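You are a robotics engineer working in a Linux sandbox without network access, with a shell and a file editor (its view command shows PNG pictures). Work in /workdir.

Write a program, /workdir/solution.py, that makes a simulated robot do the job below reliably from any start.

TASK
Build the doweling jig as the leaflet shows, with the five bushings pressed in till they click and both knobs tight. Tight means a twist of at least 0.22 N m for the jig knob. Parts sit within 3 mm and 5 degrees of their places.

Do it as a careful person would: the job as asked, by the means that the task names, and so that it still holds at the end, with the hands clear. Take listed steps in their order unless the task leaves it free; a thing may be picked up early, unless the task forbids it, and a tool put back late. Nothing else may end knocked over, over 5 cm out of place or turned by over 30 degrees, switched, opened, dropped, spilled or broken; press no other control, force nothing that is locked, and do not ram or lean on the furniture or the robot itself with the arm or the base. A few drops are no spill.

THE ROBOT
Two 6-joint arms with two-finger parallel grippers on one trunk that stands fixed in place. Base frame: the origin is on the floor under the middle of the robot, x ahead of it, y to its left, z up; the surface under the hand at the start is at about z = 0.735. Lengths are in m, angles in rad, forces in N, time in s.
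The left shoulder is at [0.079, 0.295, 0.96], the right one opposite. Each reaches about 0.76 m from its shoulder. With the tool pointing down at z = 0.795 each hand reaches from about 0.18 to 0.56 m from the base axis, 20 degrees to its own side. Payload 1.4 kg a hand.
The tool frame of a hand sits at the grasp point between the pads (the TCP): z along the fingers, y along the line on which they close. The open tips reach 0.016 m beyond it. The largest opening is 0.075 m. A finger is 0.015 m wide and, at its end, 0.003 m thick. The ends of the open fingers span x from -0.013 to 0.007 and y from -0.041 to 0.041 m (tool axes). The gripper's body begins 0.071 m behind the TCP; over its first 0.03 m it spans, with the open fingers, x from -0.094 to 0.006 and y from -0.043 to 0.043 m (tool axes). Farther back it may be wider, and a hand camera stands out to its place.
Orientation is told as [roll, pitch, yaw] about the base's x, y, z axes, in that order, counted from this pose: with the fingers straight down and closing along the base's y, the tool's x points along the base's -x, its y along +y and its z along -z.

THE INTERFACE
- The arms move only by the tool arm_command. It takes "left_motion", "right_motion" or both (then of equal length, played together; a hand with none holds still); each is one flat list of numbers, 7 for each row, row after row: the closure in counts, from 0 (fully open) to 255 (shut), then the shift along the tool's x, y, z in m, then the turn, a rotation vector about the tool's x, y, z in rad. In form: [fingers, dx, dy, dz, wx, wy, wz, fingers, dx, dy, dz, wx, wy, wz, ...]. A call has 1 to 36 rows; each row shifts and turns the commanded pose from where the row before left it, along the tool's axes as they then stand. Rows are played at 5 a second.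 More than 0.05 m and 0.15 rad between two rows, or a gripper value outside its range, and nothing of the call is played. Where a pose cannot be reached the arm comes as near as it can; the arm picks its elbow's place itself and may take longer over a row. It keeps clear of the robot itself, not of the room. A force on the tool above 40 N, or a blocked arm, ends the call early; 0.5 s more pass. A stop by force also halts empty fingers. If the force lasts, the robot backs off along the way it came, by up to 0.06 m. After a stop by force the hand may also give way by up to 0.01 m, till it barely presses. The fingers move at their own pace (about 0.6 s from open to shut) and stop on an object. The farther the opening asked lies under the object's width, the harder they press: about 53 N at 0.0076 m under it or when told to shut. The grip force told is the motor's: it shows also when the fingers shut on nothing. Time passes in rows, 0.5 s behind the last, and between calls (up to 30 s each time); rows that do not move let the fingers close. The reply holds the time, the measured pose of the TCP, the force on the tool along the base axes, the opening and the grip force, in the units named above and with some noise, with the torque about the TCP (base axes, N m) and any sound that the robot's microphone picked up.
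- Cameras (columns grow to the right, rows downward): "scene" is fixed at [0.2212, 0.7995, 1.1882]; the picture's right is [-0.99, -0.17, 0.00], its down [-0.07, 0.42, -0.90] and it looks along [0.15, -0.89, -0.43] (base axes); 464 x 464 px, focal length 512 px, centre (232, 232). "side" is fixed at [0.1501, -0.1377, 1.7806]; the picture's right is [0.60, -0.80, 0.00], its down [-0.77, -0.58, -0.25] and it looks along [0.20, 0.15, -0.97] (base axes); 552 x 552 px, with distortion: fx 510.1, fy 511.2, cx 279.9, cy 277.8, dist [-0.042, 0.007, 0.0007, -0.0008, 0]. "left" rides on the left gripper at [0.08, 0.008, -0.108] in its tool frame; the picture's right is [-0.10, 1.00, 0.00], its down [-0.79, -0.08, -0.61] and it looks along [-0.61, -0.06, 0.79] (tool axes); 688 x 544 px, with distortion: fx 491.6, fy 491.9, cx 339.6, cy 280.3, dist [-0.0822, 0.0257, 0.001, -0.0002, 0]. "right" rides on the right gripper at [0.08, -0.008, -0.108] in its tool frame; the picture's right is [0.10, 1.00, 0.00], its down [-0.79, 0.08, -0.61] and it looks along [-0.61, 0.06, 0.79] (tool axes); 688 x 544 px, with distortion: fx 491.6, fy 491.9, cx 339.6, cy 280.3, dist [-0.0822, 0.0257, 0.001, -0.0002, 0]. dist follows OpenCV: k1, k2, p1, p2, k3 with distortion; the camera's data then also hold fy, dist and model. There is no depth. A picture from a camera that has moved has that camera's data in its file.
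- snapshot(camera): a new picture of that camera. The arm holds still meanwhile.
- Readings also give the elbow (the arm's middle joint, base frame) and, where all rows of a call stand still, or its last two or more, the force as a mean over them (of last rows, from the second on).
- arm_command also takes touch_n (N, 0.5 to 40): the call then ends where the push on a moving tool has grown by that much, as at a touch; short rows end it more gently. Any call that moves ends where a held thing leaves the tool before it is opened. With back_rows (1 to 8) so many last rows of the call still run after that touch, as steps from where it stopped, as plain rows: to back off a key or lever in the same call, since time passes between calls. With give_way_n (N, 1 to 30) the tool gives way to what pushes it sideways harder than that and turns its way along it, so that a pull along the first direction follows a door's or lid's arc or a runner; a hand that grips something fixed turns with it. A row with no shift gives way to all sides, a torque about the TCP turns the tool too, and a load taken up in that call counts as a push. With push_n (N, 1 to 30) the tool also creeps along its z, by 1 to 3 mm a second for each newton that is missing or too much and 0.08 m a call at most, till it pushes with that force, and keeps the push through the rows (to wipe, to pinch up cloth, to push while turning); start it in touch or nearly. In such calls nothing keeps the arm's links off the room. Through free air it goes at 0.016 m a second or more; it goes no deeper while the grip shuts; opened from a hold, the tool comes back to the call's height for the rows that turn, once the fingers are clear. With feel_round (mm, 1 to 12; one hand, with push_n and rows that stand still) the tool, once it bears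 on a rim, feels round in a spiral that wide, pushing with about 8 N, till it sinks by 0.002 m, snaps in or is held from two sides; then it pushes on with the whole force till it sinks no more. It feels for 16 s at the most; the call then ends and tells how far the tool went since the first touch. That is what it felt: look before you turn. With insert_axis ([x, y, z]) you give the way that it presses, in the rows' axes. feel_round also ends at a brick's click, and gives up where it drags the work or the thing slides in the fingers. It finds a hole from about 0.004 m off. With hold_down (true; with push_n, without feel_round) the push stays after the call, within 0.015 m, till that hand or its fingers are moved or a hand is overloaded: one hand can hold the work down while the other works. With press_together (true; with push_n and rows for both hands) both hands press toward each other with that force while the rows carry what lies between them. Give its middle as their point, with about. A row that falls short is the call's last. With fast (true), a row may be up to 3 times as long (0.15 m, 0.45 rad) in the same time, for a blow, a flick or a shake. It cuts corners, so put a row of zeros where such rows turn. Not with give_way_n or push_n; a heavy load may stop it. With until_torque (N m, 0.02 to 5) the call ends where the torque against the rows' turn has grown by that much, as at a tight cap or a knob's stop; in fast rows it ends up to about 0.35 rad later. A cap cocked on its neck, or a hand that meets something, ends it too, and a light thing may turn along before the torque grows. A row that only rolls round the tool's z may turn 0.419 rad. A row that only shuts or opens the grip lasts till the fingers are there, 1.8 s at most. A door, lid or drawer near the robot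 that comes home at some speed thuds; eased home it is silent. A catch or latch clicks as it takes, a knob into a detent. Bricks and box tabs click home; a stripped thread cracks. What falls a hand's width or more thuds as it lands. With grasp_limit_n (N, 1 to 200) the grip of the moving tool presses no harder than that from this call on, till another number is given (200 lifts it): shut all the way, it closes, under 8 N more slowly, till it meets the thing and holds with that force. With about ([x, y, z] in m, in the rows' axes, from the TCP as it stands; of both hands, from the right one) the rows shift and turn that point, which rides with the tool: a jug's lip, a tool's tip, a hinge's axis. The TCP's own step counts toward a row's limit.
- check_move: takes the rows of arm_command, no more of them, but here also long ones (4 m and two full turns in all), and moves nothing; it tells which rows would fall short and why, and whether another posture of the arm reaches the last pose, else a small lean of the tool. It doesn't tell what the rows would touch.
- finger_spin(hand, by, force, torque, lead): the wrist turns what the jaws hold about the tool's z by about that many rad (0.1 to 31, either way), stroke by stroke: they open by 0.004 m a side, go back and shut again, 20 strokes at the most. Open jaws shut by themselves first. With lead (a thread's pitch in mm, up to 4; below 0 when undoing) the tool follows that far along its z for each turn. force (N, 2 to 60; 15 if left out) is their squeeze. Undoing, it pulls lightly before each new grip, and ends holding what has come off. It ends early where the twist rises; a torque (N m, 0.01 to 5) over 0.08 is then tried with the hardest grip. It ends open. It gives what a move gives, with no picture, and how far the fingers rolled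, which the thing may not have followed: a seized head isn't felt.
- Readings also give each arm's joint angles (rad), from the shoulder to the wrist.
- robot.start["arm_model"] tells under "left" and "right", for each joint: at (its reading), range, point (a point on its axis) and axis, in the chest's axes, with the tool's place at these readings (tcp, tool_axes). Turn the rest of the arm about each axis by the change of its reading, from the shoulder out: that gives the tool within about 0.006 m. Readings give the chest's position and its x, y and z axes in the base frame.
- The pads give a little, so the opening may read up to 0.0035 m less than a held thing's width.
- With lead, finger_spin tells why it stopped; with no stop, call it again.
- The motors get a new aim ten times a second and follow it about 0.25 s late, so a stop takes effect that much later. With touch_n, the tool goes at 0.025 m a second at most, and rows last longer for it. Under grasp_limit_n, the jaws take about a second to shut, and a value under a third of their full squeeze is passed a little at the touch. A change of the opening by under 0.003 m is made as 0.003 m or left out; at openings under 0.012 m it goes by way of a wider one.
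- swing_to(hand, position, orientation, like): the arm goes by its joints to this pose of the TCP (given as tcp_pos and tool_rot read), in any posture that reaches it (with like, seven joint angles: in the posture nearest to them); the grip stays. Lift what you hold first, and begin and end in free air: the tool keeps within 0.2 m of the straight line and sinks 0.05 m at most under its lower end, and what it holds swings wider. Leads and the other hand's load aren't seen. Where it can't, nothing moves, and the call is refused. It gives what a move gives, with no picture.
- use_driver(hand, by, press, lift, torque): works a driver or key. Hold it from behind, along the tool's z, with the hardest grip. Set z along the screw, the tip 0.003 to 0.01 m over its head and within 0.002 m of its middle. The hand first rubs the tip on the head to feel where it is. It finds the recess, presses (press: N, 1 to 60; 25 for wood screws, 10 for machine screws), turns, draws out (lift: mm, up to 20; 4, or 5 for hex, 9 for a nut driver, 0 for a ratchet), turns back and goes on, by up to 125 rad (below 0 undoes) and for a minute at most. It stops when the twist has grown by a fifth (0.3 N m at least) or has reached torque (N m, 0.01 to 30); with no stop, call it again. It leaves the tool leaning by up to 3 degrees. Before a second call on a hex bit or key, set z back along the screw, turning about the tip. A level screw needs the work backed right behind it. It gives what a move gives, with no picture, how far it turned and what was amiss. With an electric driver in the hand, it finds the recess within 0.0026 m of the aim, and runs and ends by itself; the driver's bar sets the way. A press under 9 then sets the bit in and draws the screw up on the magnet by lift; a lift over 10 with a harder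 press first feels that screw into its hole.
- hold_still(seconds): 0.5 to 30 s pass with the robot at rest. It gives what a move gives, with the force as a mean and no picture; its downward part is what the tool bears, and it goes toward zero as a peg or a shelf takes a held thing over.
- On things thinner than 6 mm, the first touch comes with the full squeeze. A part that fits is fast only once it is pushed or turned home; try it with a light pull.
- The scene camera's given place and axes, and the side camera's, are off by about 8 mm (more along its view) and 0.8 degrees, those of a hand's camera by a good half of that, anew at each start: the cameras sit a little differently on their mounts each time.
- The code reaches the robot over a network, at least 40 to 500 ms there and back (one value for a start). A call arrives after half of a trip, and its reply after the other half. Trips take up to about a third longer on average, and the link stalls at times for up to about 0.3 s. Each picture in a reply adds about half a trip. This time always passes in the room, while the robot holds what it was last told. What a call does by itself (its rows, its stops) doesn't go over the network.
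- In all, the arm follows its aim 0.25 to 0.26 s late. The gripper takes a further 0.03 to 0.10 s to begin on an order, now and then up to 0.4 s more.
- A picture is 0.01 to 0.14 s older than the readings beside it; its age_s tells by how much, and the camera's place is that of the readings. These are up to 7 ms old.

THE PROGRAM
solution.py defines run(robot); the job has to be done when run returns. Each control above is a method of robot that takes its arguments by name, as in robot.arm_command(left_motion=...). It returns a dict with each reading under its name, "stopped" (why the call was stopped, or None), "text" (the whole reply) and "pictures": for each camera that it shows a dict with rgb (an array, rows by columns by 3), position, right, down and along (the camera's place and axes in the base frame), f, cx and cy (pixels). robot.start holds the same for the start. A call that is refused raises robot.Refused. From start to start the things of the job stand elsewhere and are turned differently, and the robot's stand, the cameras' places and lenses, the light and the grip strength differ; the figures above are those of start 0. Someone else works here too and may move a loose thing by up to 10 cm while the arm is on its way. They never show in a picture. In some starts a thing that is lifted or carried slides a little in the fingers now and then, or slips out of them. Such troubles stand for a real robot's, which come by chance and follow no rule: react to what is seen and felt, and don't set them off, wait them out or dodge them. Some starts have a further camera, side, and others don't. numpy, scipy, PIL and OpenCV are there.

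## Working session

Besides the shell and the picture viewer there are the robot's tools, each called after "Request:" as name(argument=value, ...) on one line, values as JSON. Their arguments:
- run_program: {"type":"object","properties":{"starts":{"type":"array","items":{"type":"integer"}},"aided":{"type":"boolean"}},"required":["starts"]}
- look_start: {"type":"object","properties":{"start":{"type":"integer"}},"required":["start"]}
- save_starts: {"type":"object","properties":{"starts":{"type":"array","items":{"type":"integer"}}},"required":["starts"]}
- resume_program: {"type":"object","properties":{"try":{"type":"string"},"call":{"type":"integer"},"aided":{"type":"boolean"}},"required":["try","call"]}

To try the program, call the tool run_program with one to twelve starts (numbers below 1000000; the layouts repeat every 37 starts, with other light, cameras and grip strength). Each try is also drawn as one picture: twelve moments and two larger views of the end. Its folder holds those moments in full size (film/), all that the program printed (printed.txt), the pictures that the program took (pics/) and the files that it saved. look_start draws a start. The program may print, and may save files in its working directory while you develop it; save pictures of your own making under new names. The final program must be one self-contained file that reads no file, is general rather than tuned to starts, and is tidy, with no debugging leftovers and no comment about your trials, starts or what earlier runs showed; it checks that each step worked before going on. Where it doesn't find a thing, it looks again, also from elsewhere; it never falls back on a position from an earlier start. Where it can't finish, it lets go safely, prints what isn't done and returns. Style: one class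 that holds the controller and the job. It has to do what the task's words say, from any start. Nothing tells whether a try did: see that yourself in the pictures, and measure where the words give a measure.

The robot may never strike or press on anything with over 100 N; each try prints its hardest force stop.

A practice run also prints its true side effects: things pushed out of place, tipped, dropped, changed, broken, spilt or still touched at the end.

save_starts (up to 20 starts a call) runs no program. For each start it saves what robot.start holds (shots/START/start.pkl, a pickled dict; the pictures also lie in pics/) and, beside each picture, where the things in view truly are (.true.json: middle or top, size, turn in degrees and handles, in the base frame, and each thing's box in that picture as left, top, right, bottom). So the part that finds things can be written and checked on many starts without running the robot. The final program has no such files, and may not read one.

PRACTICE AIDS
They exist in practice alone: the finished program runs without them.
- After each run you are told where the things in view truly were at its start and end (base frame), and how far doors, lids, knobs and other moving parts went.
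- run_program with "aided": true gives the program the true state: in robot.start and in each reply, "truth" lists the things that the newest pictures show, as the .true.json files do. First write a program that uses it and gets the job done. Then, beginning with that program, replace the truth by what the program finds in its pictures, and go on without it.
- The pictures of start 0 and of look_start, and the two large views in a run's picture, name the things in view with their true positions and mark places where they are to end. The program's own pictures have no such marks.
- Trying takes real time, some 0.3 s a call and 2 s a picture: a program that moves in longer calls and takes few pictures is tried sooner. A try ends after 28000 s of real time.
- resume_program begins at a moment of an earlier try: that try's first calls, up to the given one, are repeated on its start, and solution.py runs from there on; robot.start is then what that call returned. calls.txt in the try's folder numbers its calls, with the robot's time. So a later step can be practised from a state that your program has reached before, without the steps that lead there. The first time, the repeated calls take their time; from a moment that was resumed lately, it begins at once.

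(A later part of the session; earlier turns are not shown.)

```bash
cd /workdir && cat dev/i_act.py
```

```text
    # ------------------------------------------------------------ handling parts

    def held_by(self, hand):
        return [part for part in self.parts if part.parent == hand]

    def refind(self, view, part):
        """Fits a part that should lie before the hand anew, if enough of it is in view. Raises a Mishap unless it lies about as was believed."""
        if self.visible_edges(view, part)[2] < 0.25:
            return
        self.parts.remove(part)
        view.unexplained = self.unexplained(view)
        way = rest_of(part)
        centre = place(part.frame, local(way.frame, TABLE * UP))
        turns = np.arange(-3, 4) * 2 * DEG if part.kind in FOOTPRINTS else way.turns
        found = self.identify([view], part.kind, [turned(part.frame, centre, turn) for turn in turns], 0.011)
        if found.score < FAINT:
            raise Lost(part, f"the {part.kind} is not where it was")
        self.parts.append(part)
        change = twist_between(part.frame, found.frame)
        part.frame = found.frame
        if part.kind in FOOTPRINTS:
            part.frame = part.frame @ pose((-change[:3] @ part.frame[:3, 0], 0, 0))
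            if not self.fit_lengthwise(view, part):
                raise Lost(part, f"the {part.kind} does not end where it did")
        self.forget(part, on_bench(1.5 * MM, min(3 * DEG, MM / RADIUS[part.kind]) * (len(turns) > 1)))
        self.sight(view, part, 0.3)
        if abs(change[5]) > 9 * DEG and part.kind != "knob":
            raise Mishap(f"the {part.kind} has turned")

    def pick(self, move):
        """Takes the part as planned and lifts it."""
        part, hand = move.part, move.hand

        def aim(back):
            tool = self.where(part) @ move.take
            return shifted(tool, back * (-tool[:3, 2] if move.aslant else UP))

        self.set_jaws(hand, move.width + 2 * GAP + 0.014)
        self.go_to(hand, aim(HOVER))
        self.settle(hand, aim(0.03), 5 * MM, 6 * MM)
        self.shunned.append((hand, aim(0)))
        self.refind(self.look(hand), part)
        if self.margin(hand, aim(0)) < 0.005:
            raise Mishap(f"the {part.kind} is out of reach in this grip")
        self.set_jaws(hand, move.width + 2 * GAP)
        if not (self.settle(hand, aim(0.025), 2 * MM, 5 * MM) and self.settle(hand, aim(0.008), MM, 3 * MM)
                and self.settle(hand, aim(0), MM, MM, step=3 * MM)):
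            raise Mishap(f"the hand did not get to the {part.kind}")
        squeeze = move.width - self.work_jaws(hand, 0)
        if not move.least < squeeze < 4.5 * MM:
            self.work_jaws(hand, move.width + 2 * GAP)
            raise Lost(part, f"the fingers did not get the {part.kind} squarely")
        self.shunned.pop()
        self.carried, move.origin = move, part.frame
        nominal, tool = inverse(move.hold), self.tool(hand)
        move.grasp = shifted(nominal, (local(tool, part.frame[:3, 3]) - nominal[:3, 3]) * (1, 0, 1))
        part.parent, part.frame = hand, move.grasp
        self.forget(part, HOLD_SPREADS[0])
        self.steer(hand, [shifted(tool, 0.008 * UP + back * (-tool[:3, 2] if move.aslant else UP)) for back in (0, HOVER)], 0.025, rest=0)

    def push(self, part):
        """Pushes a part that no hand can take a little way along the bench, with the shut fingertips."""
        cost, hand, first, shift = self.plan_push(part)
        if np.isfinite(cost):
            first = shifted(first, -part.frame[:3, 3])
            self.set_jaws(hand, 0.035)
            self.go_to(hand, shifted(first, part.frame[:3, 3] + 0.035 * UP))
            self.work_jaws(hand, 0.035)
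            self.refind(self.look(hand), part)
            self.work_jaws(hand, 0)
            first = shifted(first, part.frame[:3, 3])
            self.shunned.append((hand, first))
            if self.settle(hand, shifted(first, 0.025 * UP), 2 * MM, 4 * MM) and self.settle(hand, first, 1.5 * MM, 1.5 * MM, step=5 * MM):
                self.steer(hand, [shifted(first, shift)], 3 * MM)
                part.frame = shifted(part.frame, 0.8 * shift)
        raise Lost(part, f"no hand could bring the {part.kind} from where it lay")

    def check_hold(self, move):
        """Looks at the held part; it counts as slid in the fingers if that explains the picture clearly better.
        Returns the view."""
        part, hand = move.part, move.hand
        if self.reading[hand + "_gripper_width"] < move.width - 6 * MM:
            raise Lost(part, f"the {part.kind} slipped out")
        view = self.look(hand)
        before, best = self.memory(), (-1,)
        for slid, spread in enumerate(HOLD_SPREADS):
            if best[0] < 0.8 - 0.06 * slid:
                self.recall(before)
                part.frame = move.grasp
                self.forget(part, spread + np.repeat([0, 0.2 * move.roll], 3))
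                best = max(best, (max(self.sight(view, part, 0.4), 0.35) - 0.08 * slid, slid, self.memory()), key=lambda fit: fit[0])
        self.recall(best[2])
        if part.kind in FOOTPRINTS:
            self.fit_lengthwise(view, part)
        if best[1]:
            move.grasp = part.frame
        return view

    def see_jig(self, view):
        """Corrects the place of the bed and of what stands on it, as this hand sees them."""
        self.loosen(self.bed, np.array([0.6 * MM, 0.6 * MM, 0, 0, 0, 0.3 * DEG]))
        if self.sight(view, self.bed, 0.7) < 0.7:
            doubt = self.doubt.copy()
            self.loosen(self.bed, np.array([6 * MM, 6 * MM, 0, 0, 0, 3 * DEG]))
            share = self.sight(view, self.bed, 0.6)
            if share < 0.6:
                self.doubt = doubt
            if share < 0.4 and len(self.visible_edges(view, self.bed)[0]) > 60:
                raise Lost(self.bed, "the bed is not where it was")
        for seat in self.seats:
            if seat.done and seat.kind in ("stop", "spacer", "bar"):
                self.sight(view, seat.part, 0.6)

    def look_past(self, move, view, tool):
        """Sees the jig from where, beside this pose, the held bar hides it least."""
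        def shown(beside):
            supposed = Record(**{**vars(view), "joints": self.joints_for(move.hand, beside)})
            return sum(len(self.visible_edges(supposed, seat.part)[0]) for seat in self.seats if seat.kind == "spacer")

        besides = [shifted(tool, self.bed.frame[:3, :3] @ (x, y, 0.015)) for x in (0, -0.04, 0.04, -0.08, 0.08) for y in (-0.05, 0.05)]
        besides = [beside for beside in besides if np.isfinite(self.rate(move.hand, beside[None], OPEN, move.part, 0))]
        if besides:
            self.steer(move.hand, [max(besides, key=shown)], 0.025, rest=2)
            self.see_jig(self.check_hold(move))
            self.steer(move.hand, [tool], 0.025)

    def feed(self, move, goal, entry, end, sweeps=5):
        """Lets the held part down toward its goal in short, soft steps. Where it catches, it is swept lightly across
        the spot, each time another way. Returns how far above and how far beside its goal it is left."""
        part, hand = move.part, move.hand
        ends, width = leading_points(part.kind) * (goal[2, 2] > 0.7), self.reading[hand + "_gripper_width"]
        idle = solve_joints(hand, self.command[hand]) - self.joints(hand)

        def aim(offset, force=0 * UP, turn=0.0):
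            frame = twisted(goal, centre + np.r_[offset, 0, 0, turn])
            return chain(hand, self.loaded(hand, frame @ inverse(part.frame), place(frame, ends).mean(0), force) + idle)[0]

        centre, depth, tried, stopped = np.zeros(6), np.inf, 0, None
        for left in range(70, -1, -1):
            offsets = place(self.where(part), ends) - place(goal, ends)
            height, aside = offsets[:, 2].max(), np.hypot(offsets[:, 0], offsets[:, 1]).max()
            caught, slid = height > depth + 3.5 * MM, abs(self.reading[hand + "_gripper_width"] - width) > MM
            if height < end or caught and (tried == sweeps or height < end + 2 * MM) or slid or stopped or not left:
                return height, aside
            if height < entry - 3 * MM:
                centre = (centre + np.r_[offsets[:, :2].mean(0), 0, 0, 0, twist_between(goal, self.where(part))[5]]) / 2
            if caught:
                way, turn = rot_z(1.95 * left)[:, 0], self.random.normal(0, 0.5 * MM / RADIUS[part.kind]) * (len(ends) > 1)
                push = (2.5 + 0.4 * tried * (height < entry - 3 * MM)) * -UP
                aims = 3 * [aim((height + 2.5 * MM) * UP - SWEEP * way, turn=turn)] + 2 * [aim(height * UP - SWEEP * way, push, turn)]
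                aims += [aim(height * UP + share * SWEEP * way, push + 0.3 * norm(push) * way, turn) for share in np.linspace(-1, 1, 5)]
                depth, tried = height - 5 * MM, tried + 1
            else:
                depth = max(min(depth, height) - (3 if height > entry - 2 * MM else 6) * MM, end - 4 * MM)
                aims, tried = [aim(depth * UP)], tried * (height > entry - 3 * MM)
            stopped = self.play({hand: self.rows(hand, aims, 0.03)})

    def let_go(self, move):
        self.relax(move.hand)
        self.carried = None
        self.work_jaws(move.hand, move.width + 2 * LET_GO)

    def rise(self, hand, height=0.03):
        self.steer(hand, [shifted(self.tool(hand), height * UP)], rest=0)

    def put_down(self, move, goal):
        """Sets the held part down on the bench; one that has slid too far to be set straight is left to tip over."""
        part, hand = move.part, move.hand

        def aim(above):
            if not self.allows(move, [goal @ inverse(part.frame)]):
                part.frame = inverse(move.hold)
            return shifted(goal, above * UP) @ inverse(part.frame)

        self.travel(hand, aim(0.03))
        self.check_hold(move)
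        self.settle(hand, aim(0.008), 2 * MM, 3 * MM)
        self.feed(move, goal, 0.003, MM, 0)
        self.let_go(move)
        part.parent, part.frame = None, goal
        self.forget(part, on_bench(3 * MM, 5 * DEG))
        self.rise(hand, HOVER)

    def seat_frame(self, seat, index):
        """Where the part belongs, in the bed's frame; a bushing's hole goes with the bar."""
        frame = seat.frames[index].copy()
        if seat.kind in HEADS:
            bar = next(part for part in self.parts if part.kind == "bar")
            frame[:2, 3] = place(bar.frame, (frame[0, 3] * np.sign(bar.frame[0, 0]), 0, 0))[:2]
        return frame

    def insert(self, move, seat):
        """Brings the held part over its seat and feeds it onto its pegs or stud, or into its hole."""
        part, hand = move.part, move.hand
        ends, end = leading_points(part.kind), seat.proud + (3 if part.kind in HEADS else 1.5) * MM
        enough = seat.entry - 5 * MM if part.kind in HEADS else end + 2.5 * MM

        def goal():
            return self.bed.frame @ self.seat_frame(seat, move.goal)

        def aim(above):
            return shifted(goal(), (seat.entry + above) * UP) @ inverse(part.frame)

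        self.travel(hand, aim(0.022))
        for _ in range(5):
            self.settle(hand, aim(0.01), 3 * MM, 4 * MM)
            view = self.check_hold(move)
            self.look_past(move, view, aim(0.01)) if part.kind == "bar" else self.see_jig(view)
            if not self.allows(move, [aim(0), aim(end - seat.entry)]):
                break
            self.settle(hand, aim(0.003), 1.2 * MM, 2 * MM, place(part.frame, ends))
            self.see_jig(self.check_hold(move))
            self.settle(hand, aim(0.002), 0.6 * MM, 1.5 * MM, place(part.frame, ends))
            height, aside = self.feed(move, goal(), seat.entry, end)
            if height < enough and aside < 4.5 * MM:
                return
            self.relax(hand)
            self.steer(hand, [aim(0.01)], 0.008)
            self.loosen(self.bed, np.array([2 * MM, 2 * MM, 0, 0, 0, DEG]))
        self.shunned.append((hand, aim(end - seat.entry)))
        raise Mishap(f"the {part.kind} would not go to its place")

    def suppose_seated(self, seat, raised=0.0):
        """From now on the seat's part counts as resting there unfastened, or as caught so much higher and askew."""
        part = seat.part
        part.parent, part.frame = self.bed, shifted(seat.frame, (seat.proud + raised) * UP)
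        spread = (1.5, 1.5, 3, 5, 5, 0.2) if raised else (0.4, 0.4, 2, 0.05, 0.05, 20 if seat.kind == "knob" else 0.2)
        self.forget(part, np.repeat([MM, DEG], 3) * spread)

    def is_seated(self, view, seat):
        """Whether the view shows the seat's part down in its place; a bushing only has to be in its hole."""
        self.see_jig(view)
        for raised in (0, 7 * MM)[:1 + (seat.kind in HEADS)]:
            self.suppose_seated(seat, raised)
            if self.sight(view, seat.part, 0.55) > 0.55:
                return seat.part.frame[2, 3] < seat.frame[2, 3] + seat.proud + (11 if seat.kind in HEADS else 3.5) * MM
        self.suppose_seated(seat)
        return False

    def leave_seated(self, move, seat):
        """Lets the part go, and sees that it stays at its seat."""
        hand = move.hand
        self.let_go(move)
        seat.part, seat.frame = move.part, self.seat_frame(seat, move.goal)
        self.suppose_seated(seat)
        if seat.kind == "knob":
            self.work_jaws(hand, 0.05)
        seen = self.is_seated(self.look(hand), seat)
        self.rise(hand, max(seat.entry + 0.012, 0.035))
        self.confirm(seat, seen)

    def confirm(self, seat, seen=False):
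        """Makes sure, by more looks if need be, that the seat's part is there."""
        part = seat.part
        for _ in range(3):
            for view in [] if seen else self.look_at(place(self.where(part), (0, 0, 0.01)), 0.08):
                seen = self.is_seated(view, seat)
                self.shunned.append((view.hand, self.tool(view.hand)))
        if not seen:
            seat.part = None
            raise Lost(part, f"the {part.kind} did not stay at its place")
        if not seat.proud:
            part.frame[2, 3] = seat.frame[2, 3]
            self.forget(part, np.repeat([MM, DEG], 3) * (0.4, 0.4, 0.1, 0.05, 0.02, 0.2))

    # ------------------------------------------------------------ pressing and screwing

    def lean_on(self, hand, tools, point, force, rest=2, **options):
        """Goes through these poses while pressing down on the point."""
        aims = [chain(hand, self.loaded(hand, tool, point, -force * UP))[0] for tool in tools]
        return self.play({hand: self.rows(hand, aims, 0.03)}, rest, **options)

    def press(self, seat):
        """Presses the bushing in with the shut fingertips, harder and harder, till it clicks."""
        part = seat.part

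        def top():
            return place(self.where(part), (0, 0, HEAD * MM))

        tools = shifted(poking((0, -8, 8, -14, 14, -20, 20, -28, 28)), top())
        options = [(cost + 4 * (1 + tool[2, 2]) + 0.3 * abs(solve_joints(hand, tool) - self.joints(hand)).max(), hand, index)
                   for hand in HANDS for index, (tool, cost) in enumerate(zip(tools, self.rate(hand, tools, 0, part, 0.03)))]
        for cost, hand, index in sorted(options):
            if np.isfinite(cost) and joint_margin(self.loaded(hand, tools[index], top(), -38 * UP)) > 0.02:
                break
        else:
            raise Mishap(f"no hand can press the {part.kind}")
        offset, tip = shifted(tools[index], -top()), local(tools[index], top())
        self.set_jaws(hand, 0.035)
        self.go_to(hand, shifted(offset, top() + 0.02 * UP))
        self.is_seated(self.look(hand), seat)
        self.set_jaws(hand, 0)
        self.play({hand: []}, rest=2)
        self.settle(hand, shifted(offset, top() + 0.005 * UP), MM, 2 * MM, [tip], 0.008)
        self.steer(hand, [shifted(offset, top() - 0.002 * UP)], 3 * MM)
        start = self.tool(hand)
        for force in (8, 16, 22, 27, 31, 35, 38) * int(place(start, tip)[2] < top()[2] + 6 * MM):
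            stopped = self.lean_on(hand, [start], place(start, tip), force)
            if stopped or self.clicked() or norm((place(self.tool(hand), tip) - top())[:2]) > 7 * MM:
                break
        self.play({hand: self.rows(hand, [self.as_read(hand, shifted(start, up * UP)) for up in (0, 0.025)], 0.03)}, rest=0)
        if not self.clicked():
            self.shunned.append((hand, start))
            self.confirm(seat)
            raise Mishap(f"the {part.kind} did not click")
        part.frame = seat.frame.copy()

    def clicked(self):
        return "snap" in self.heard or "click" in self.heard

    def free_arc(self, hand, part, tools):
        """For poses that follow each other around the knob: the costs along the arc from each, for half a turn."""
        costs = self.rate(hand, tools, 0.05, part, 0.01)
        return costs[..., (np.arange(tools.shape[-3])[:, None] + np.arange(31)) % tools.shape[-3]]

    def best_stroke(self, part):
        """The hand, its first pose in the knob's frame and the angle for the best way to turn the knob."""
        frame, best = pose(self.where(part)[:3, 3]), (0.0,)
        holds = np.array([pose(axes=rot_z(-step * ARC_STEP)) for step in range(60)]) @ KNOB_HOLDS[:, None]
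        for hand in HANDS:
            costs = self.free_arc(hand, part, frame @ holds)
            worth = np.arange(31) / (1 + 0.5 * costs.cumsum(-1) / np.arange(1, 32) + 0.15 * np.maximum.accumulate(costs, -1))
            lean, first, steps = np.unravel_index(worth.argmax(), worth.shape)
            if worth.max() > best[0]:
                best = worth.max(), hand, holds[lean, first], steps * ARC_STEP
        if not best[0]:
            raise Mishap("no hand can turn the knob")
        return best[1:]

    def stroke(self, hand, axis, angle, piece, force, limit):
        """Turns the gripped knob clockwise, piece by piece, pressing on it so that the bed stays put.
        Returns how far it went, and the twists that were felt; it stops at the limit."""
        start, twists, done = self.tool(hand), [], 0.0
        if force:
            self.lean_on(hand, [start], axis, force, rest=0)
        while done < angle - DEG and (not twists or twists[-1] < limit):
            angles = np.linspace(done, min(done + piece, angle), int(np.ceil(min(piece, angle - done) / (7.5 * DEG))) + 1)[1:]
            guard = {"until_torque": 0.2} if piece > 10 * DEG else {}
            stopped = self.lean_on(hand, [turned(start, axis, -a) for a in angles], axis, force, **guard)
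            twists.append(limit if stopped else self.reading[hand + "_torque"][2])
            done = angles[-1]
        self.relax(hand)
        return wrap(heading(start[:3, 1]) - heading(self.tool(hand)[:3, 1]) - np.pi / 2) + np.pi / 2, twists

    def start_knob(self, move, seat):
        """Gives the knob, still in the grip it came in, its first turn, and tries by a light pull whether the thread
        has taken; if not, it is set on anew."""
        part, hand = move.part, move.hand
        for left in range(2, -1, -1):
            axis = self.where(part)[:3, 3]
            costs = self.free_arc(hand, part, np.array([turned(self.tool(hand), axis, -step * ARC_STEP) for step in range(60)]))[0]
            self.stroke(hand, axis, np.isfinite(costs[1:].cumsum()).sum() * ARC_STEP, np.pi, 4, 0.3)
            if not left or self.holds_fast(hand):
                break
            self.rise(hand, 0.015)
            self.insert(move, seat)
        move.goal = np.argmax(seat.frames[:, :3, 0] @ self.bed.frame[:3, :3].T @ self.where(part)[:3, 0])

    def holds_fast(self, hand):
        """Whether what the hand grips withstands a light pull."""
        before = self.tool(hand)
        self.steer(hand, [shifted(before, 0.012 * UP)], 4 * MM)
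        return self.tool(hand)[2, 3] < before[2, 3] + 4.5 * MM

    def see_knob(self, hand, part):
        view = self.look(hand)
        self.see_jig(view)
        self.loosen(part, (0, 0, MM, 0, 0, 20 * DEG))
        return self.sight(view, part, 0.5)

    def screw_down(self, seat):
        """Runs the knob down its stud stroke by stroke, and tightens it."""
        part, seated = seat.part, seat.frames[0, 2, 3]
        hand, hold, angle = self.best_stroke(part)
        self.set_jaws(hand, 0.05)
        self.go_to(hand, shifted(hold, self.where(part)[:3, 3] + 0.025 * UP))
        self.see_knob(hand, part)
        drag, snug, total, tightenings = [0.03], False, 0.0, 0
        while total < 20 * np.pi and tightenings < 3:
            axis = self.where(part)[:3, 3]
            self.settle(hand, shifted(hold, axis), 2 * MM, 2 * MM)
            if self.work_jaws(hand, 0) < 0.033:
                self.work_jaws(hand, 0.05)
                self.rise(hand)
                raise Mishap("the fingers missed the knob")
            near, idle = part.frame[2, 3] < seated + 2.3 * MM, np.median(drag)
            if snug:
                went, twists = self.stroke(hand, axis, min(angle, 45 * DEG), 3 * DEG, 22, idle + TIGHT)
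            else:
                went, twists = self.stroke(hand, axis, angle, 45 * DEG if near else np.pi, 12 * near, idle + 0.2)
                drag += twists
            tight = snug and max(twists) > idle + (TIGHT if not tightenings else 0.7 * TIGHT)
            tightenings += snug and max(twists) > idle + 0.2
            snug, before, total = max(twists) >= idle + 0.2, total, total + max(went, 10 * DEG)
            part.frame = twisted(part.frame, np.array([0, 0, -PITCH * went / (2 * np.pi), 0, 0, -went]))
            part.frame[2, 3] = max(part.frame[2, 3], seated)
            self.work_jaws(hand, 0.05)
            if snug or total // (3 * np.pi) > before // (3 * np.pi):
                self.see_knob(hand, part)
            if tight:
                self.rise(hand)
                if part.frame[2, 3] > seated + 2.5 * MM:
                    raise Mishap("the knob jammed before it was down")
                return
            back = [shifted(turned(hold, np.zeros(3), -a), self.where(part)[:3, 3]) for a in np.linspace(went, 0, 2 + int(went / 0.3))[1:]]
            self.play({hand: self.rows(hand, [self.as_read(hand, tool) for tool in back], fast=True)}, fast=True)
        self.rise(hand)
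        raise Mishap("the knob did not get tight")
```

```bash
cd /workdir && cat dev/f_find.py dev/g_move.py
```

```text
    # ------------------------------------------------------------ finding things

    def unexplained(self, view, but=()):
        """The pixels that show neither the gripper nor a known thing."""
        camera, free = self.camera(view), view.free.copy()
        for part in self.parts:
            for solid in part.shape[:1 + 4 * (part is self.bed) + 3 * (part.kind in HEADS)] * (part not in but):
                corners = place(self.where(part, view), corners_of(solid))
                if local(camera, corners)[:, 2].min() > 0.02:
                    paint_out(free, project(view, camera, corners), 7)
        return free

    def bench_map(self, views, height, but=()):
        """Seen from above: how much the bench at this height looks like wood or any solid thing, how pale and how rich
        in edges it is, and where that is known. Things already found are left out."""
        points = bench_at(height)
        total = np.zeros((*points.shape[:2], 5), np.float32)
        for view in views:
            camera = self.camera(view)
            free = view.unexplained = self.unexplained(view, but)
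            pixels, away = project(view, camera, points), camera[:3, 3] - points
            distance = np.linalg.norm(away, axis=2)
            weight = sample(free, pixels, cv2.INTER_NEAREST) * (away[..., 2] > 0.5 * distance) * away[..., 2] / distance**3
            weight[weight > 0] *= ~crossed(PLINTH, points[weight > 0], camera[:3, 3], 5 * MM)
            if weight.any():
                colour = np.log(sample(cv2.blur(view.rgb, (3, 3)), pixels) + np.float32(10))
                warmth, light = colour[..., 0] - colour[..., 2], colour[..., 1]
                warmth -= np.percentile(warmth[weight > 0], 15)
                light -= np.median(light[(weight > 0) & (warmth < 0.04)])
                edges = sample(cv2.GaussianBlur(np.linalg.norm(edge_field(view, 0), axis=2)**2, (0, 0), 3), pixels)
                layers = np.dstack([(warmth - 0.07) / 0.08, (light - 0.18) / 0.1, (-light - 0.25) / 0.2, 7 * edges, np.ones_like(light)])
                total += weight[..., None] * layers.clip(0, 1)
        warm, pale, dark, edgy = (total[..., :4] / (total[..., 4:] + 1e-9)).transpose(2, 0, 1)
        return Record(wood=np.maximum(warm, pale), solid=np.maximum(warm, dark), pale=pale, edgy=edgy, known=total[..., 4] > 0)

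    def bed_guesses(self, view):
        """The frames at which the bed may lie, by the patches of wood in a view."""
        bench = self.bench_map([view], 0.02, but=self.parts)
        peaks = footprint_peaks(bench.wood, bench.known, (0.285, 0.115), np.arange(0, np.pi, 4 * DEG), 2)
        frames = [pose((x, y, TABLE), rot_z(turn)) for _, x, y, yaw in peaks for turn in (yaw, yaw + np.pi)]
        return [frame for frame in frames + [self.bed.frame] if frame[:3, 0] @ self.bed.frame[:3, 0] > 0.5] if self.tied else frames

    def find_bed(self, views):
        """Finds the bed, and which way round it lies, in the views of one hand, whose own errors may still be unknown.
        Of the guesses that fit one view it keeps the one that the others bear out best."""
        def fit(view):
            self.renew_play(view.hand, view.joints)
            return self.sight(view, self.bed, 0.5), len(self.visible_edges(view, self.bed)[0])

        before, guesses, best = self.memory(), [], (0.68, None)
        for view, frame in [(view, frame) for view in views for frame in self.bed_guesses(view)]:
            self.bed.frame = self.bed.frame if self.tied else frame
            self.nudge(view, self.bed, frame)
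            guesses.append((fit(view), view, self.memory()))
            self.recall(before)
        for first, seen_in, memory in sorted(guesses, key=lambda guess: -guess[0][0] * guess[0][1] / (guess[0][1] + 15))[:5]:
            self.recall(memory)
            shares, counts = np.transpose([first] + [fit(view) for view in views if view is not seen_in])
            if shares @ counts / (counts.sum() + 40) > best[0]:
                best = shares @ counts / (counts.sum() + 40), self.memory()
        self.recall(best[1] or before)
        if best[1]:
            self.tied.add(views[0].hand)
        for view in views:
            view.fields = {}

    def best_views(self, views, spot, count=3):
        """The views that show this spot of the bench best."""
        around = spot + 0.014 * np.array([[0, 0, 0], [1, 0, 0], [-1, 0, 0], [0, 1, 0], [0, -1, 0]])
        rated = []
        for view in views:
            camera = self.camera(view)
            eye = camera[:3, 3]
            shown = in_view(view, project(view, camera, around))
            shown[shown] = ~self.hidden(around[shown], eye, view)
            if shown.sum() >= 3:
                rated.append((shown.mean()**2 * (eye[2] - spot[2])**0.5 / norm(eye - spot)**1.5, len(rated), view))
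        return [view for rating, _, view in sorted(rated, reverse=True)[:count] if rating > 0.45 * max(rated)[0]]

    def match(self, views, kind, frames, reach, together=True):
        """Shifts each frame along the bench, by up to reach, to where its edges fit best: (score, frame), best first."""
        shifts, found = np.mgrid[-7:8, -7:8].reshape(2, -1).T * reach / 7, []
        for frame in frames:
            scores, total = [np.zeros(len(shifts))], 20
            for view in views:
                (*edges, shown), camera = self.visible_edges(view, new_part(kind, frame)), self.camera(view)
                if len(edges[0]) >= 15:
                    spots, pixels, normals = trace(view, camera, frame, *edges)
                    moved = pixels + np.einsum("nik,tk->tni", pixel_motion(view, camera, spots)[..., :2], shifts)
                    blur = 3 if reach / 7 * view.focal[0] / norm(camera[:3, 3] - frame[:3, 3]) > 2.4 else 1.5 if together else 1
                    scores.append(field_score(view, blur, moved, normals) * len(spots))
                    total += len(spots) * (1 if kind in FOOTPRINTS else max(1, 0.8 / shown))
            score = np.sum(scores, 0)
            found.append(((score.max() if together else np.max(scores, 1).sum()) / total, shifted(frame, np.r_[shifts[score.argmax()], 0])))
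        return sorted(found, key=lambda pair: -pair[0])

    def surroundings(self, view, kind, frame):
        """How many stray edges lie just around the thing, how much better it stands out from the bench than its
        border does, and its colour against the bench: lightness, redness and yellowness, as logs of ratios."""
        camera = self.camera(view)
        eye, outside = local(frame, camera[:3, 3]), np.ones_like(view.free)
        for solid in SHAPES[kind]:
            if solid.kind != "ring":
                paint_out(outside, project(view, camera, place(frame, corners_of(solid))), 1)
        scale = view.focal[0] / norm(eye)
        x, y, width, height = cv2.boundingRect(1 - outside)
        box = np.s_[max(y - 45, 0):y + height + 45, max(x - 45, 0):x + width + 45]
        out, inward = (cv2.distanceTransform(mask, cv2.DIST_L2, 3) for mask in (outside[box], 1 - outside[box]))
        free, colour = view.unexplained[box] > 0, np.log(cv2.blur(view.rgb[box], (3, 3)) + 8.0) @ TINTS
        own, border = free & (inward > 0.8 * MM * scale), free & (out > 1.5 + MM * scale) & (out < 1.5 + 5 * MM * scale)
        ground = colour[free & (out > 8 * MM * scale) & (out < 45)]
        if min(own.sum(), border.sum(), len(ground)) < 10:
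            return np.full(5, np.nan)
        colour -= np.median(ground[ground[:, 1] + ground[:, 2] <= np.median(ground[:, 1] + ground[:, 2])], 0)
        odd = np.minimum(np.linalg.norm(colour / (0.6, 0.035, 0.045), axis=2), 1)
        stray = (np.linalg.norm(edge_field(view, 0)[box][border], axis=1)**4).sum() / ((out > 0) & (out < 1.2)).sum()
        return np.r_[stray, odd[own].mean() - odd[border].mean(), np.median(colour[own], 0)]

    def identify(self, views, kind, frames, reach):
        """The likeliest place of a thing of this kind that lies about like one of the frames: its score and frame."""
        best = Record(score=-1.0, kind=kind, frame=frames[0])
        coarse = self.match(views, kind, frames, reach)
        for score, frame in coarse[:6]:
            if score > max(0.12, coarse[0][0] - 0.15):
                turns = np.linspace(-6, 6, 5) * DEG * np.sqrt(min(1, 0.03 / RADIUS[kind])) if len(frames) > 1 else [0]
                score, frame = self.match(views, kind, [twisted(frame, np.r_[np.zeros(5), turn]) for turn in turns], 2.5 * MM, False)[0]
                looks = np.array([self.surroundings(view, kind, frame) for view in views])
                if np.isfinite(looks).any() and not self.taken(frame):
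                    looks = np.nanmean(looks, 0)
                    low, high = np.reshape(COLOURS[kind], (3, 2)).T
                    off_colour = np.maximum(np.maximum(low - looks[2:], looks[2:] - high), 0) @ (0.4, 1.5, 1.2)
                    total = score * (1 + 1.4 * looks[1]) - 0.22 * looks[0] - off_colour
                    if total > best.score:
                        best = Record(score=total, kind=kind, frame=frame, feat=np.r_[score,0,off_colour,looks])
        return best

    def best_sightings(self, views, spot, kinds, ways=1):
        """For each kind and way to rest: how well it explains what these views show at a spot. Best first."""
        views = self.best_views(views, spot + (TABLE + 0.01) * UP)
        found = [self.identify(views, kind, laid_out(way, spot), 0.014 + 0.005 * (RADIUS[kind] > 0.035))
                 for kind in kinds for way in RESTS[kind][:ways]]
        return sorted(found, key=lambda sighting: -sighting.score)

    def taken(self, frame):
        """Whether a known thing is already there."""
        spot = place(frame, [(0, 0, 2 * MM)])
        return any(distance_to(part.shape, local(self.where(part), spot))[0] < 6 * MM for part in self.parts)

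    def accept(self, views, sighting):
        """Takes the sighted thing into what is believed."""
        part = self.add(new_part(sighting.kind, sighting.frame), on_bench(2 * MM, 0.1 * MM / RADIUS[sighting.kind] * 12))
        for view in self.best_views(views, sighting.frame[:3, 3] + 0.02 * UP, 3 + 5 * (part.kind in FOOTPRINTS)):
            self.renew_play(view.hand, view.joints)
            self.sight(view, part, 0.55)
        for view in views:
            view.unexplained = self.unexplained(view)
        self.span = min(self.span[0], part.frame[1, 3]), max(self.span[1], part.frame[1, 3])

    def find_large(self, views):
        """Finds the long parts and the holder."""
        bench = self.bench_map(views, 0.012)
        for kind in filter(self.lacking, FOOTPRINTS):
            found = [self.identify(self.best_views(views, np.array([x, y, TABLE + 0.02])), kind,
                                   [pose((x, y, TABLE), rot_z(yaw + turn * DEG)) for turn in range(-6, 7, 2)], 0.011)
                     for _, x, y, yaw in footprint_peaks(bench.wood, bench.known, FOOTPRINTS[kind], np.arange(0, np.pi, 4 * DEG), 4)]
            best = max(found, key=lambda sighting: sighting.score, default=None)
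            if best and best.score > SURE:
                self.accept(views, best)

    def find_small(self, views, ways=1, count=60, looks=8):
        """Finds the small parts that are lacking; goes for a close look at those that the views leave in doubt."""
        def kinds():
            return [kind for kind in RESTS if kind not in FOOTPRINTS and self.lacking(kind)]

        bench = self.bench_map(views, 0.008)
        wanted = (abs(BENCH - self.bed.frame[:2, 3]) < (0.4, 0.56)).all(2) & (BENCH[..., 0] < 0.78)
        doubtful = []
        for rank, spot in enumerate(blobs(bench, wanted)[:count]):
            for best in self.best_sightings(views, spot, kinds(), ways)[:1]:
                if best.score > SURE:
                    self.accept(views, best)
                elif best.score > 0.2:
                    doubtful.append((best.score - 0.004 * rank, best.frame))
        for _, frame in sorted(doubtful, key=lambda pair: -pair[0]):
            if looks and kinds() and not self.taken(frame):
                looks -= 1
                for view in self.look_at(frame[:3, 3], 0.1):
                    best = self.best_sightings([view], frame[:3, 3] * (1, 1, 0), kinds(), ways)[0]
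                    if best.score > LIKELY:
                        self.accept([view], best)

    def survey(self, ways=1):
        """Looks over the whole bench with both hands, each time from somewhat other places."""
        offset, views = SURVEY_OFFSETS[self.surveys % len(SURVEY_OFFSETS)], []
        for hand in HANDS:
            self.set_jaws(hand, OPEN)
            if self.surveys:
                self.park(hand)
        self.surveys += 1
        for lookouts in zip(*LOOKOUTS.values()):
            aims = {hand: within_range(hand, pose(np.add(at[:3], offset), rot_z(at[4]) @ rot_y(at[3]) @ DOWN))
                    for hand, at in zip(HANDS, lookouts)}
            self.play({hand: self.rows(hand, [aim], straight=False) for hand, aim in aims.items()}, rest=2)
            views += [self.look(hand) for hand in HANDS]
        for hand in HANDS[::-1]:
            own = [view for view in views if view.hand == hand]
            if self.surveys == 1:
                self.fit_camera(own)
            self.find_bed(own)
        views = [view for view in views if view.hand in self.tied]
        if views:
            leaflet = leaflet_in(self.bench_map(views, 0), self.bed.frame[0, 3] + 0.12)
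            if leaflet is not None and self.lacking("leaflet"):
                self.add(new_part("leaflet", leaflet), np.zeros(6))
            self.find_large(views)
            self.find_small(views, ways)

    # ------------------------------------------------------------ moving

    def call(self, control, **arguments):
        try:
            self.reading = getattr(self.robot, control)(**arguments)
        except self.robot.Refused as refusal:
            raise Mishap(f"a move was refused ({refusal})") from refusal
        self.heard += "".join(line for line in self.reading["text"].splitlines() if line.startswith("heard"))
        return self.reading["stopped"]

    def as_read(self, hand, tool):
        """What the tool reads when it truly has this pose."""
        return chain(hand, self.joints_for(hand, tool))[0]

    def loaded(self, hand, tool, point, force):
        """The joints to command so that the soft arm, held at this pose, pushes on a point with this force."""
        joints = self.joints_for(hand, tool)
        _, points, directions = self.true_chain(hand, joints)
        return joints + np.cross(directions, point - points) @ force / STIFFNESS

    def rows(self, hand, aims, step=0.045, straight=True, fast=False):
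        """Rows that lead the hand's command through these poses, straight or by its joints."""
        here, rows = self.command[hand], []
        for aim in aims:
            start, whole, joints = here, twist_between(here, aim), solve_joints(hand, np.array([here, aim]))
            longest = np.array([step, 0.148]) * (2.2 if fast else 1)
            count = int(max(np.linalg.norm(whole.reshape(2, 3), axis=1) / longest)) + 1
            while True:
                way = [start] + [twisted(start, whole * share) if straight else chain(hand, (1 - share, share) @ joints)[0]
                                 for share in np.arange(1, count) / count] + [aim]
                steps = np.array([twist_between(np.eye(4), inverse(a) @ b) for a, b in zip(way, way[1:])])
                if (np.linalg.norm(steps.reshape(-1, 2, 3), axis=2) < longest * (1.08, 1)).all():
                    break
                count, straight = count + 1, straight or count > 80
            here, rows = aim, rows + steps.tolist()
        return rows

    def play(self, rows, rest=1, **options):
        """Plays rows ({hand: rows}) and a few still ones behind them. Returns why it stopped early, or None."""
        count = max(map(len, rows.values())) + rest
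        for first in range(0, count, 36):
            batch = {hand: np.array((own + [[0.0] * 6] * count)[:count][first:first + 36]) for hand, own in rows.items()}
            motions = {hand + "_motion": np.insert(own, 0, self.closure[hand], 1).ravel().tolist() for hand, own in batch.items()}
            stopped = self.call("arm_command", **motions, **options)
            for hand, own in batch.items():
                for row in own:
                    self.command[hand] = self.command[hand] @ pose(row[:3], rot(row[3:]))
                if stopped or "out of reach" in self.reading["text"]:
                    self.command[hand] = self.read_tool(hand)
            if stopped and self.carried and "left the tool" in stopped:
                raise Lost(self.carried.part, f"the {self.carried.part.kind} slipped out")
            if stopped:
                return stopped

    def steer(self, hand, aims, step=0.015, rest=1):
        """Moves the command on by as much as the tool has to go to pass through these true poses."""
        here = self.read_tool(hand)
        aims = [twisted(here, self.lead(hand) + twist_between(here, self.as_read(hand, aim))) for aim in aims]
        return self.play({hand: self.rows(hand, aims, step)}, rest)

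    def lead(self, hand):
        """How far the command is shifted and turned beyond the tool; the soft arm pushes in proportion."""
        return twist_between(self.read_tool(hand), self.command[hand])

    def relax(self, hand):
        """Takes the command back to where the tool is."""
        self.play({hand: self.rows(hand, [self.read_tool(hand)], 0.02)})

    def look(self, hand):
        view = self.make_view(hand, self.robot.snapshot(camera=hand)["pictures"][hand])
        self.renew_play(hand, view.joints)
        self.mask_gripper(view)
        view.unexplained = self.unexplained(view)
        return view

    def set_jaws(self, hand, width):
        self.closure[hand] = float(np.clip(255 * (1 - width / OPEN), 0, 255))

    def work_jaws(self, hand, width):
        self.set_jaws(hand, width)
        self.play({hand: []}, rest=2)
        return self.reading[hand + "_gripper_width"]

    def lifted(self, hand, tool, points, height):
        """A pose in reach, about above this one, at which all the hand's points are so high over the bench."""
        raised = shifted(tool, UP * max(TABLE + height - place(tool, points)[:, 2].min(), 0))
        inward = (shoulder(hand) - tool[:3, 3]) * (1, 1, 0)
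        tries = np.array([shifted(raised, inward / norm(inward) * pull) for pull in (0, 0.02, 0.05, 0.08, -0.03, 0.12, -0.07, 0.16)])
        return tries[np.argmax(np.minimum(self.margin(hand, tries), 0.05))]

    def travel(self, hand, goal):
        """Takes the hand and what it holds through free air to this pose."""
        held = self.held_by(hand)
        points, slack = gripper_points(max(self.reading[hand + "_gripper_width"], OPEN * (1 - self.closure[hand] / 255)))
        for part in held:
            body = points_on(part.shape)
            points, slack = np.vstack([points, place(part.frame, body)]), np.r_[slack, np.full(len(body), 2 * MM)]
        start, best = self.tool(hand), None
        for height in 0, 0.08, 0.14, 0.18, 0.23:
            stops = [self.lifted(hand, end, points, height) for end in (start, goal) if height] + [goal]
            postures = [self.joints(hand)] + [self.joints_for(hand, stop) for stop in stops]
            way = np.array([self.true_chain(hand, joints)[0] for a, b in zip(postures, postures[1:])
                            for joints in np.linspace(a, b, 2 + int(abs(b - a).max() / 0.04))])
            swept = points @ way[:, :3, :3].swapaxes(1, 2) + way[:, None, :3, 3]
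            room = self.room(swept, slack, held)
            needed = np.min([room[end] + np.linalg.norm((swept - swept[end]) * (0.7, 0.7, 0.1), axis=2).min(1) for end in (0, -1)], 0)
            spare = min((room - np.minimum(needed, 0.028)).min() + 3 * MM, 0)
            if best is None or spare > best[0]:
                best = spare, stops
            if spare == 0:
                break
        stops = [stop for stop, last in zip(best[1], [start] + best[1]) if stop is goal or norm(twist_between(last, stop)) > 5 * MM]
        if self.play({hand: self.rows(hand, np.repeat([self.as_read(hand, stop) for stop in stops], 2, 0), straight=False)}, rest=0):
            raise Mishap(f"the {hand} arm was stopped on its way")
        if norm(self.lead(hand)[:3]) > 0.025:
            self.command[hand] = self.read_tool(hand)

    def settle(self, hand, aim, across, along, points=((0, 0, 0.01),), step=0.015):
        """Works the soft arm up to this pose, till these points of the tool's frame are near enough across and along
        the vertical. Each try allows a little more. Returns whether it got there."""
        for allowed in np.linspace(1, 3, 9):
            miss = place(self.tool(hand), points) - place(aim, points)
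            if norm(self.lead(hand)[:3]) > 0.014:
                self.relax(hand)
                raise Mishap(f"something is in the way of the {hand} hand")
            if np.hypot(miss[:, 0], miss[:, 1]).max() < allowed * across and abs(miss[:, 2]).max() < allowed * along:
                return True
            self.steer(hand, [aim], step)
        return False

    def park(self, hand):
        """Takes the hand out of the way."""
        parked = pose((0.24, 0.42 * SIDE[hand], 0.99), rot_z(0.5 * SIDE[hand]) @ DOWN)
        if norm(self.tool(hand)[:3, 3] - parked[:3, 3]) > 0.04:
            self.travel(hand, parked)

    def go_to(self, hand, goal):
        self.park(HANDS[hand == "left"])
        self.travel(hand, goal)

    def look_at(self, spot, distance):
        """Points a hand at the spot from about this far and takes a view, if any pose allows it."""
        tools = np.concatenate([facing(spot, ALL_ROUND, range(-45, 31, 15)) @ pose((0, 0, -away)) for away in (distance, distance + 0.04)])
        options = []
        for hand in HANDS:
            eyes = (tools @ self.mount[hand])[:, :3, 3]
            steep = (eyes - spot)[:, 2] / np.linalg.norm(eyes - spot, axis=1)
            way = abs(solve_joints(hand, tools) - self.joints(hand)).max(1)
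            costs = self.rate(hand, tools, OPEN, None, 0.02) + 4 * (1 - steep) + 0.15 * way + 8 * np.linalg.norm(eyes - spot, axis=1)
            options += [(costs[index], hand, index, eyes[index]) for index in np.flatnonzero(np.isfinite(costs))]
        around = spot + 0.012 * np.array([[1, 0, 0.5], [-1, 0, 0.5], [0, 1, 0.5], [0, -1, 0.5]])
        options = [(cost + self.hidden(around, eye, None).sum(), hand, index) for cost, hand, index, eye in sorted(options)[:60]]
        if not options:
            return []
        _, hand, index = min(options)
        self.set_jaws(hand, OPEN)
        self.go_to(hand, tools[index])
        self.play({hand: []}, rest=1)
        return [self.look(hand)]
```

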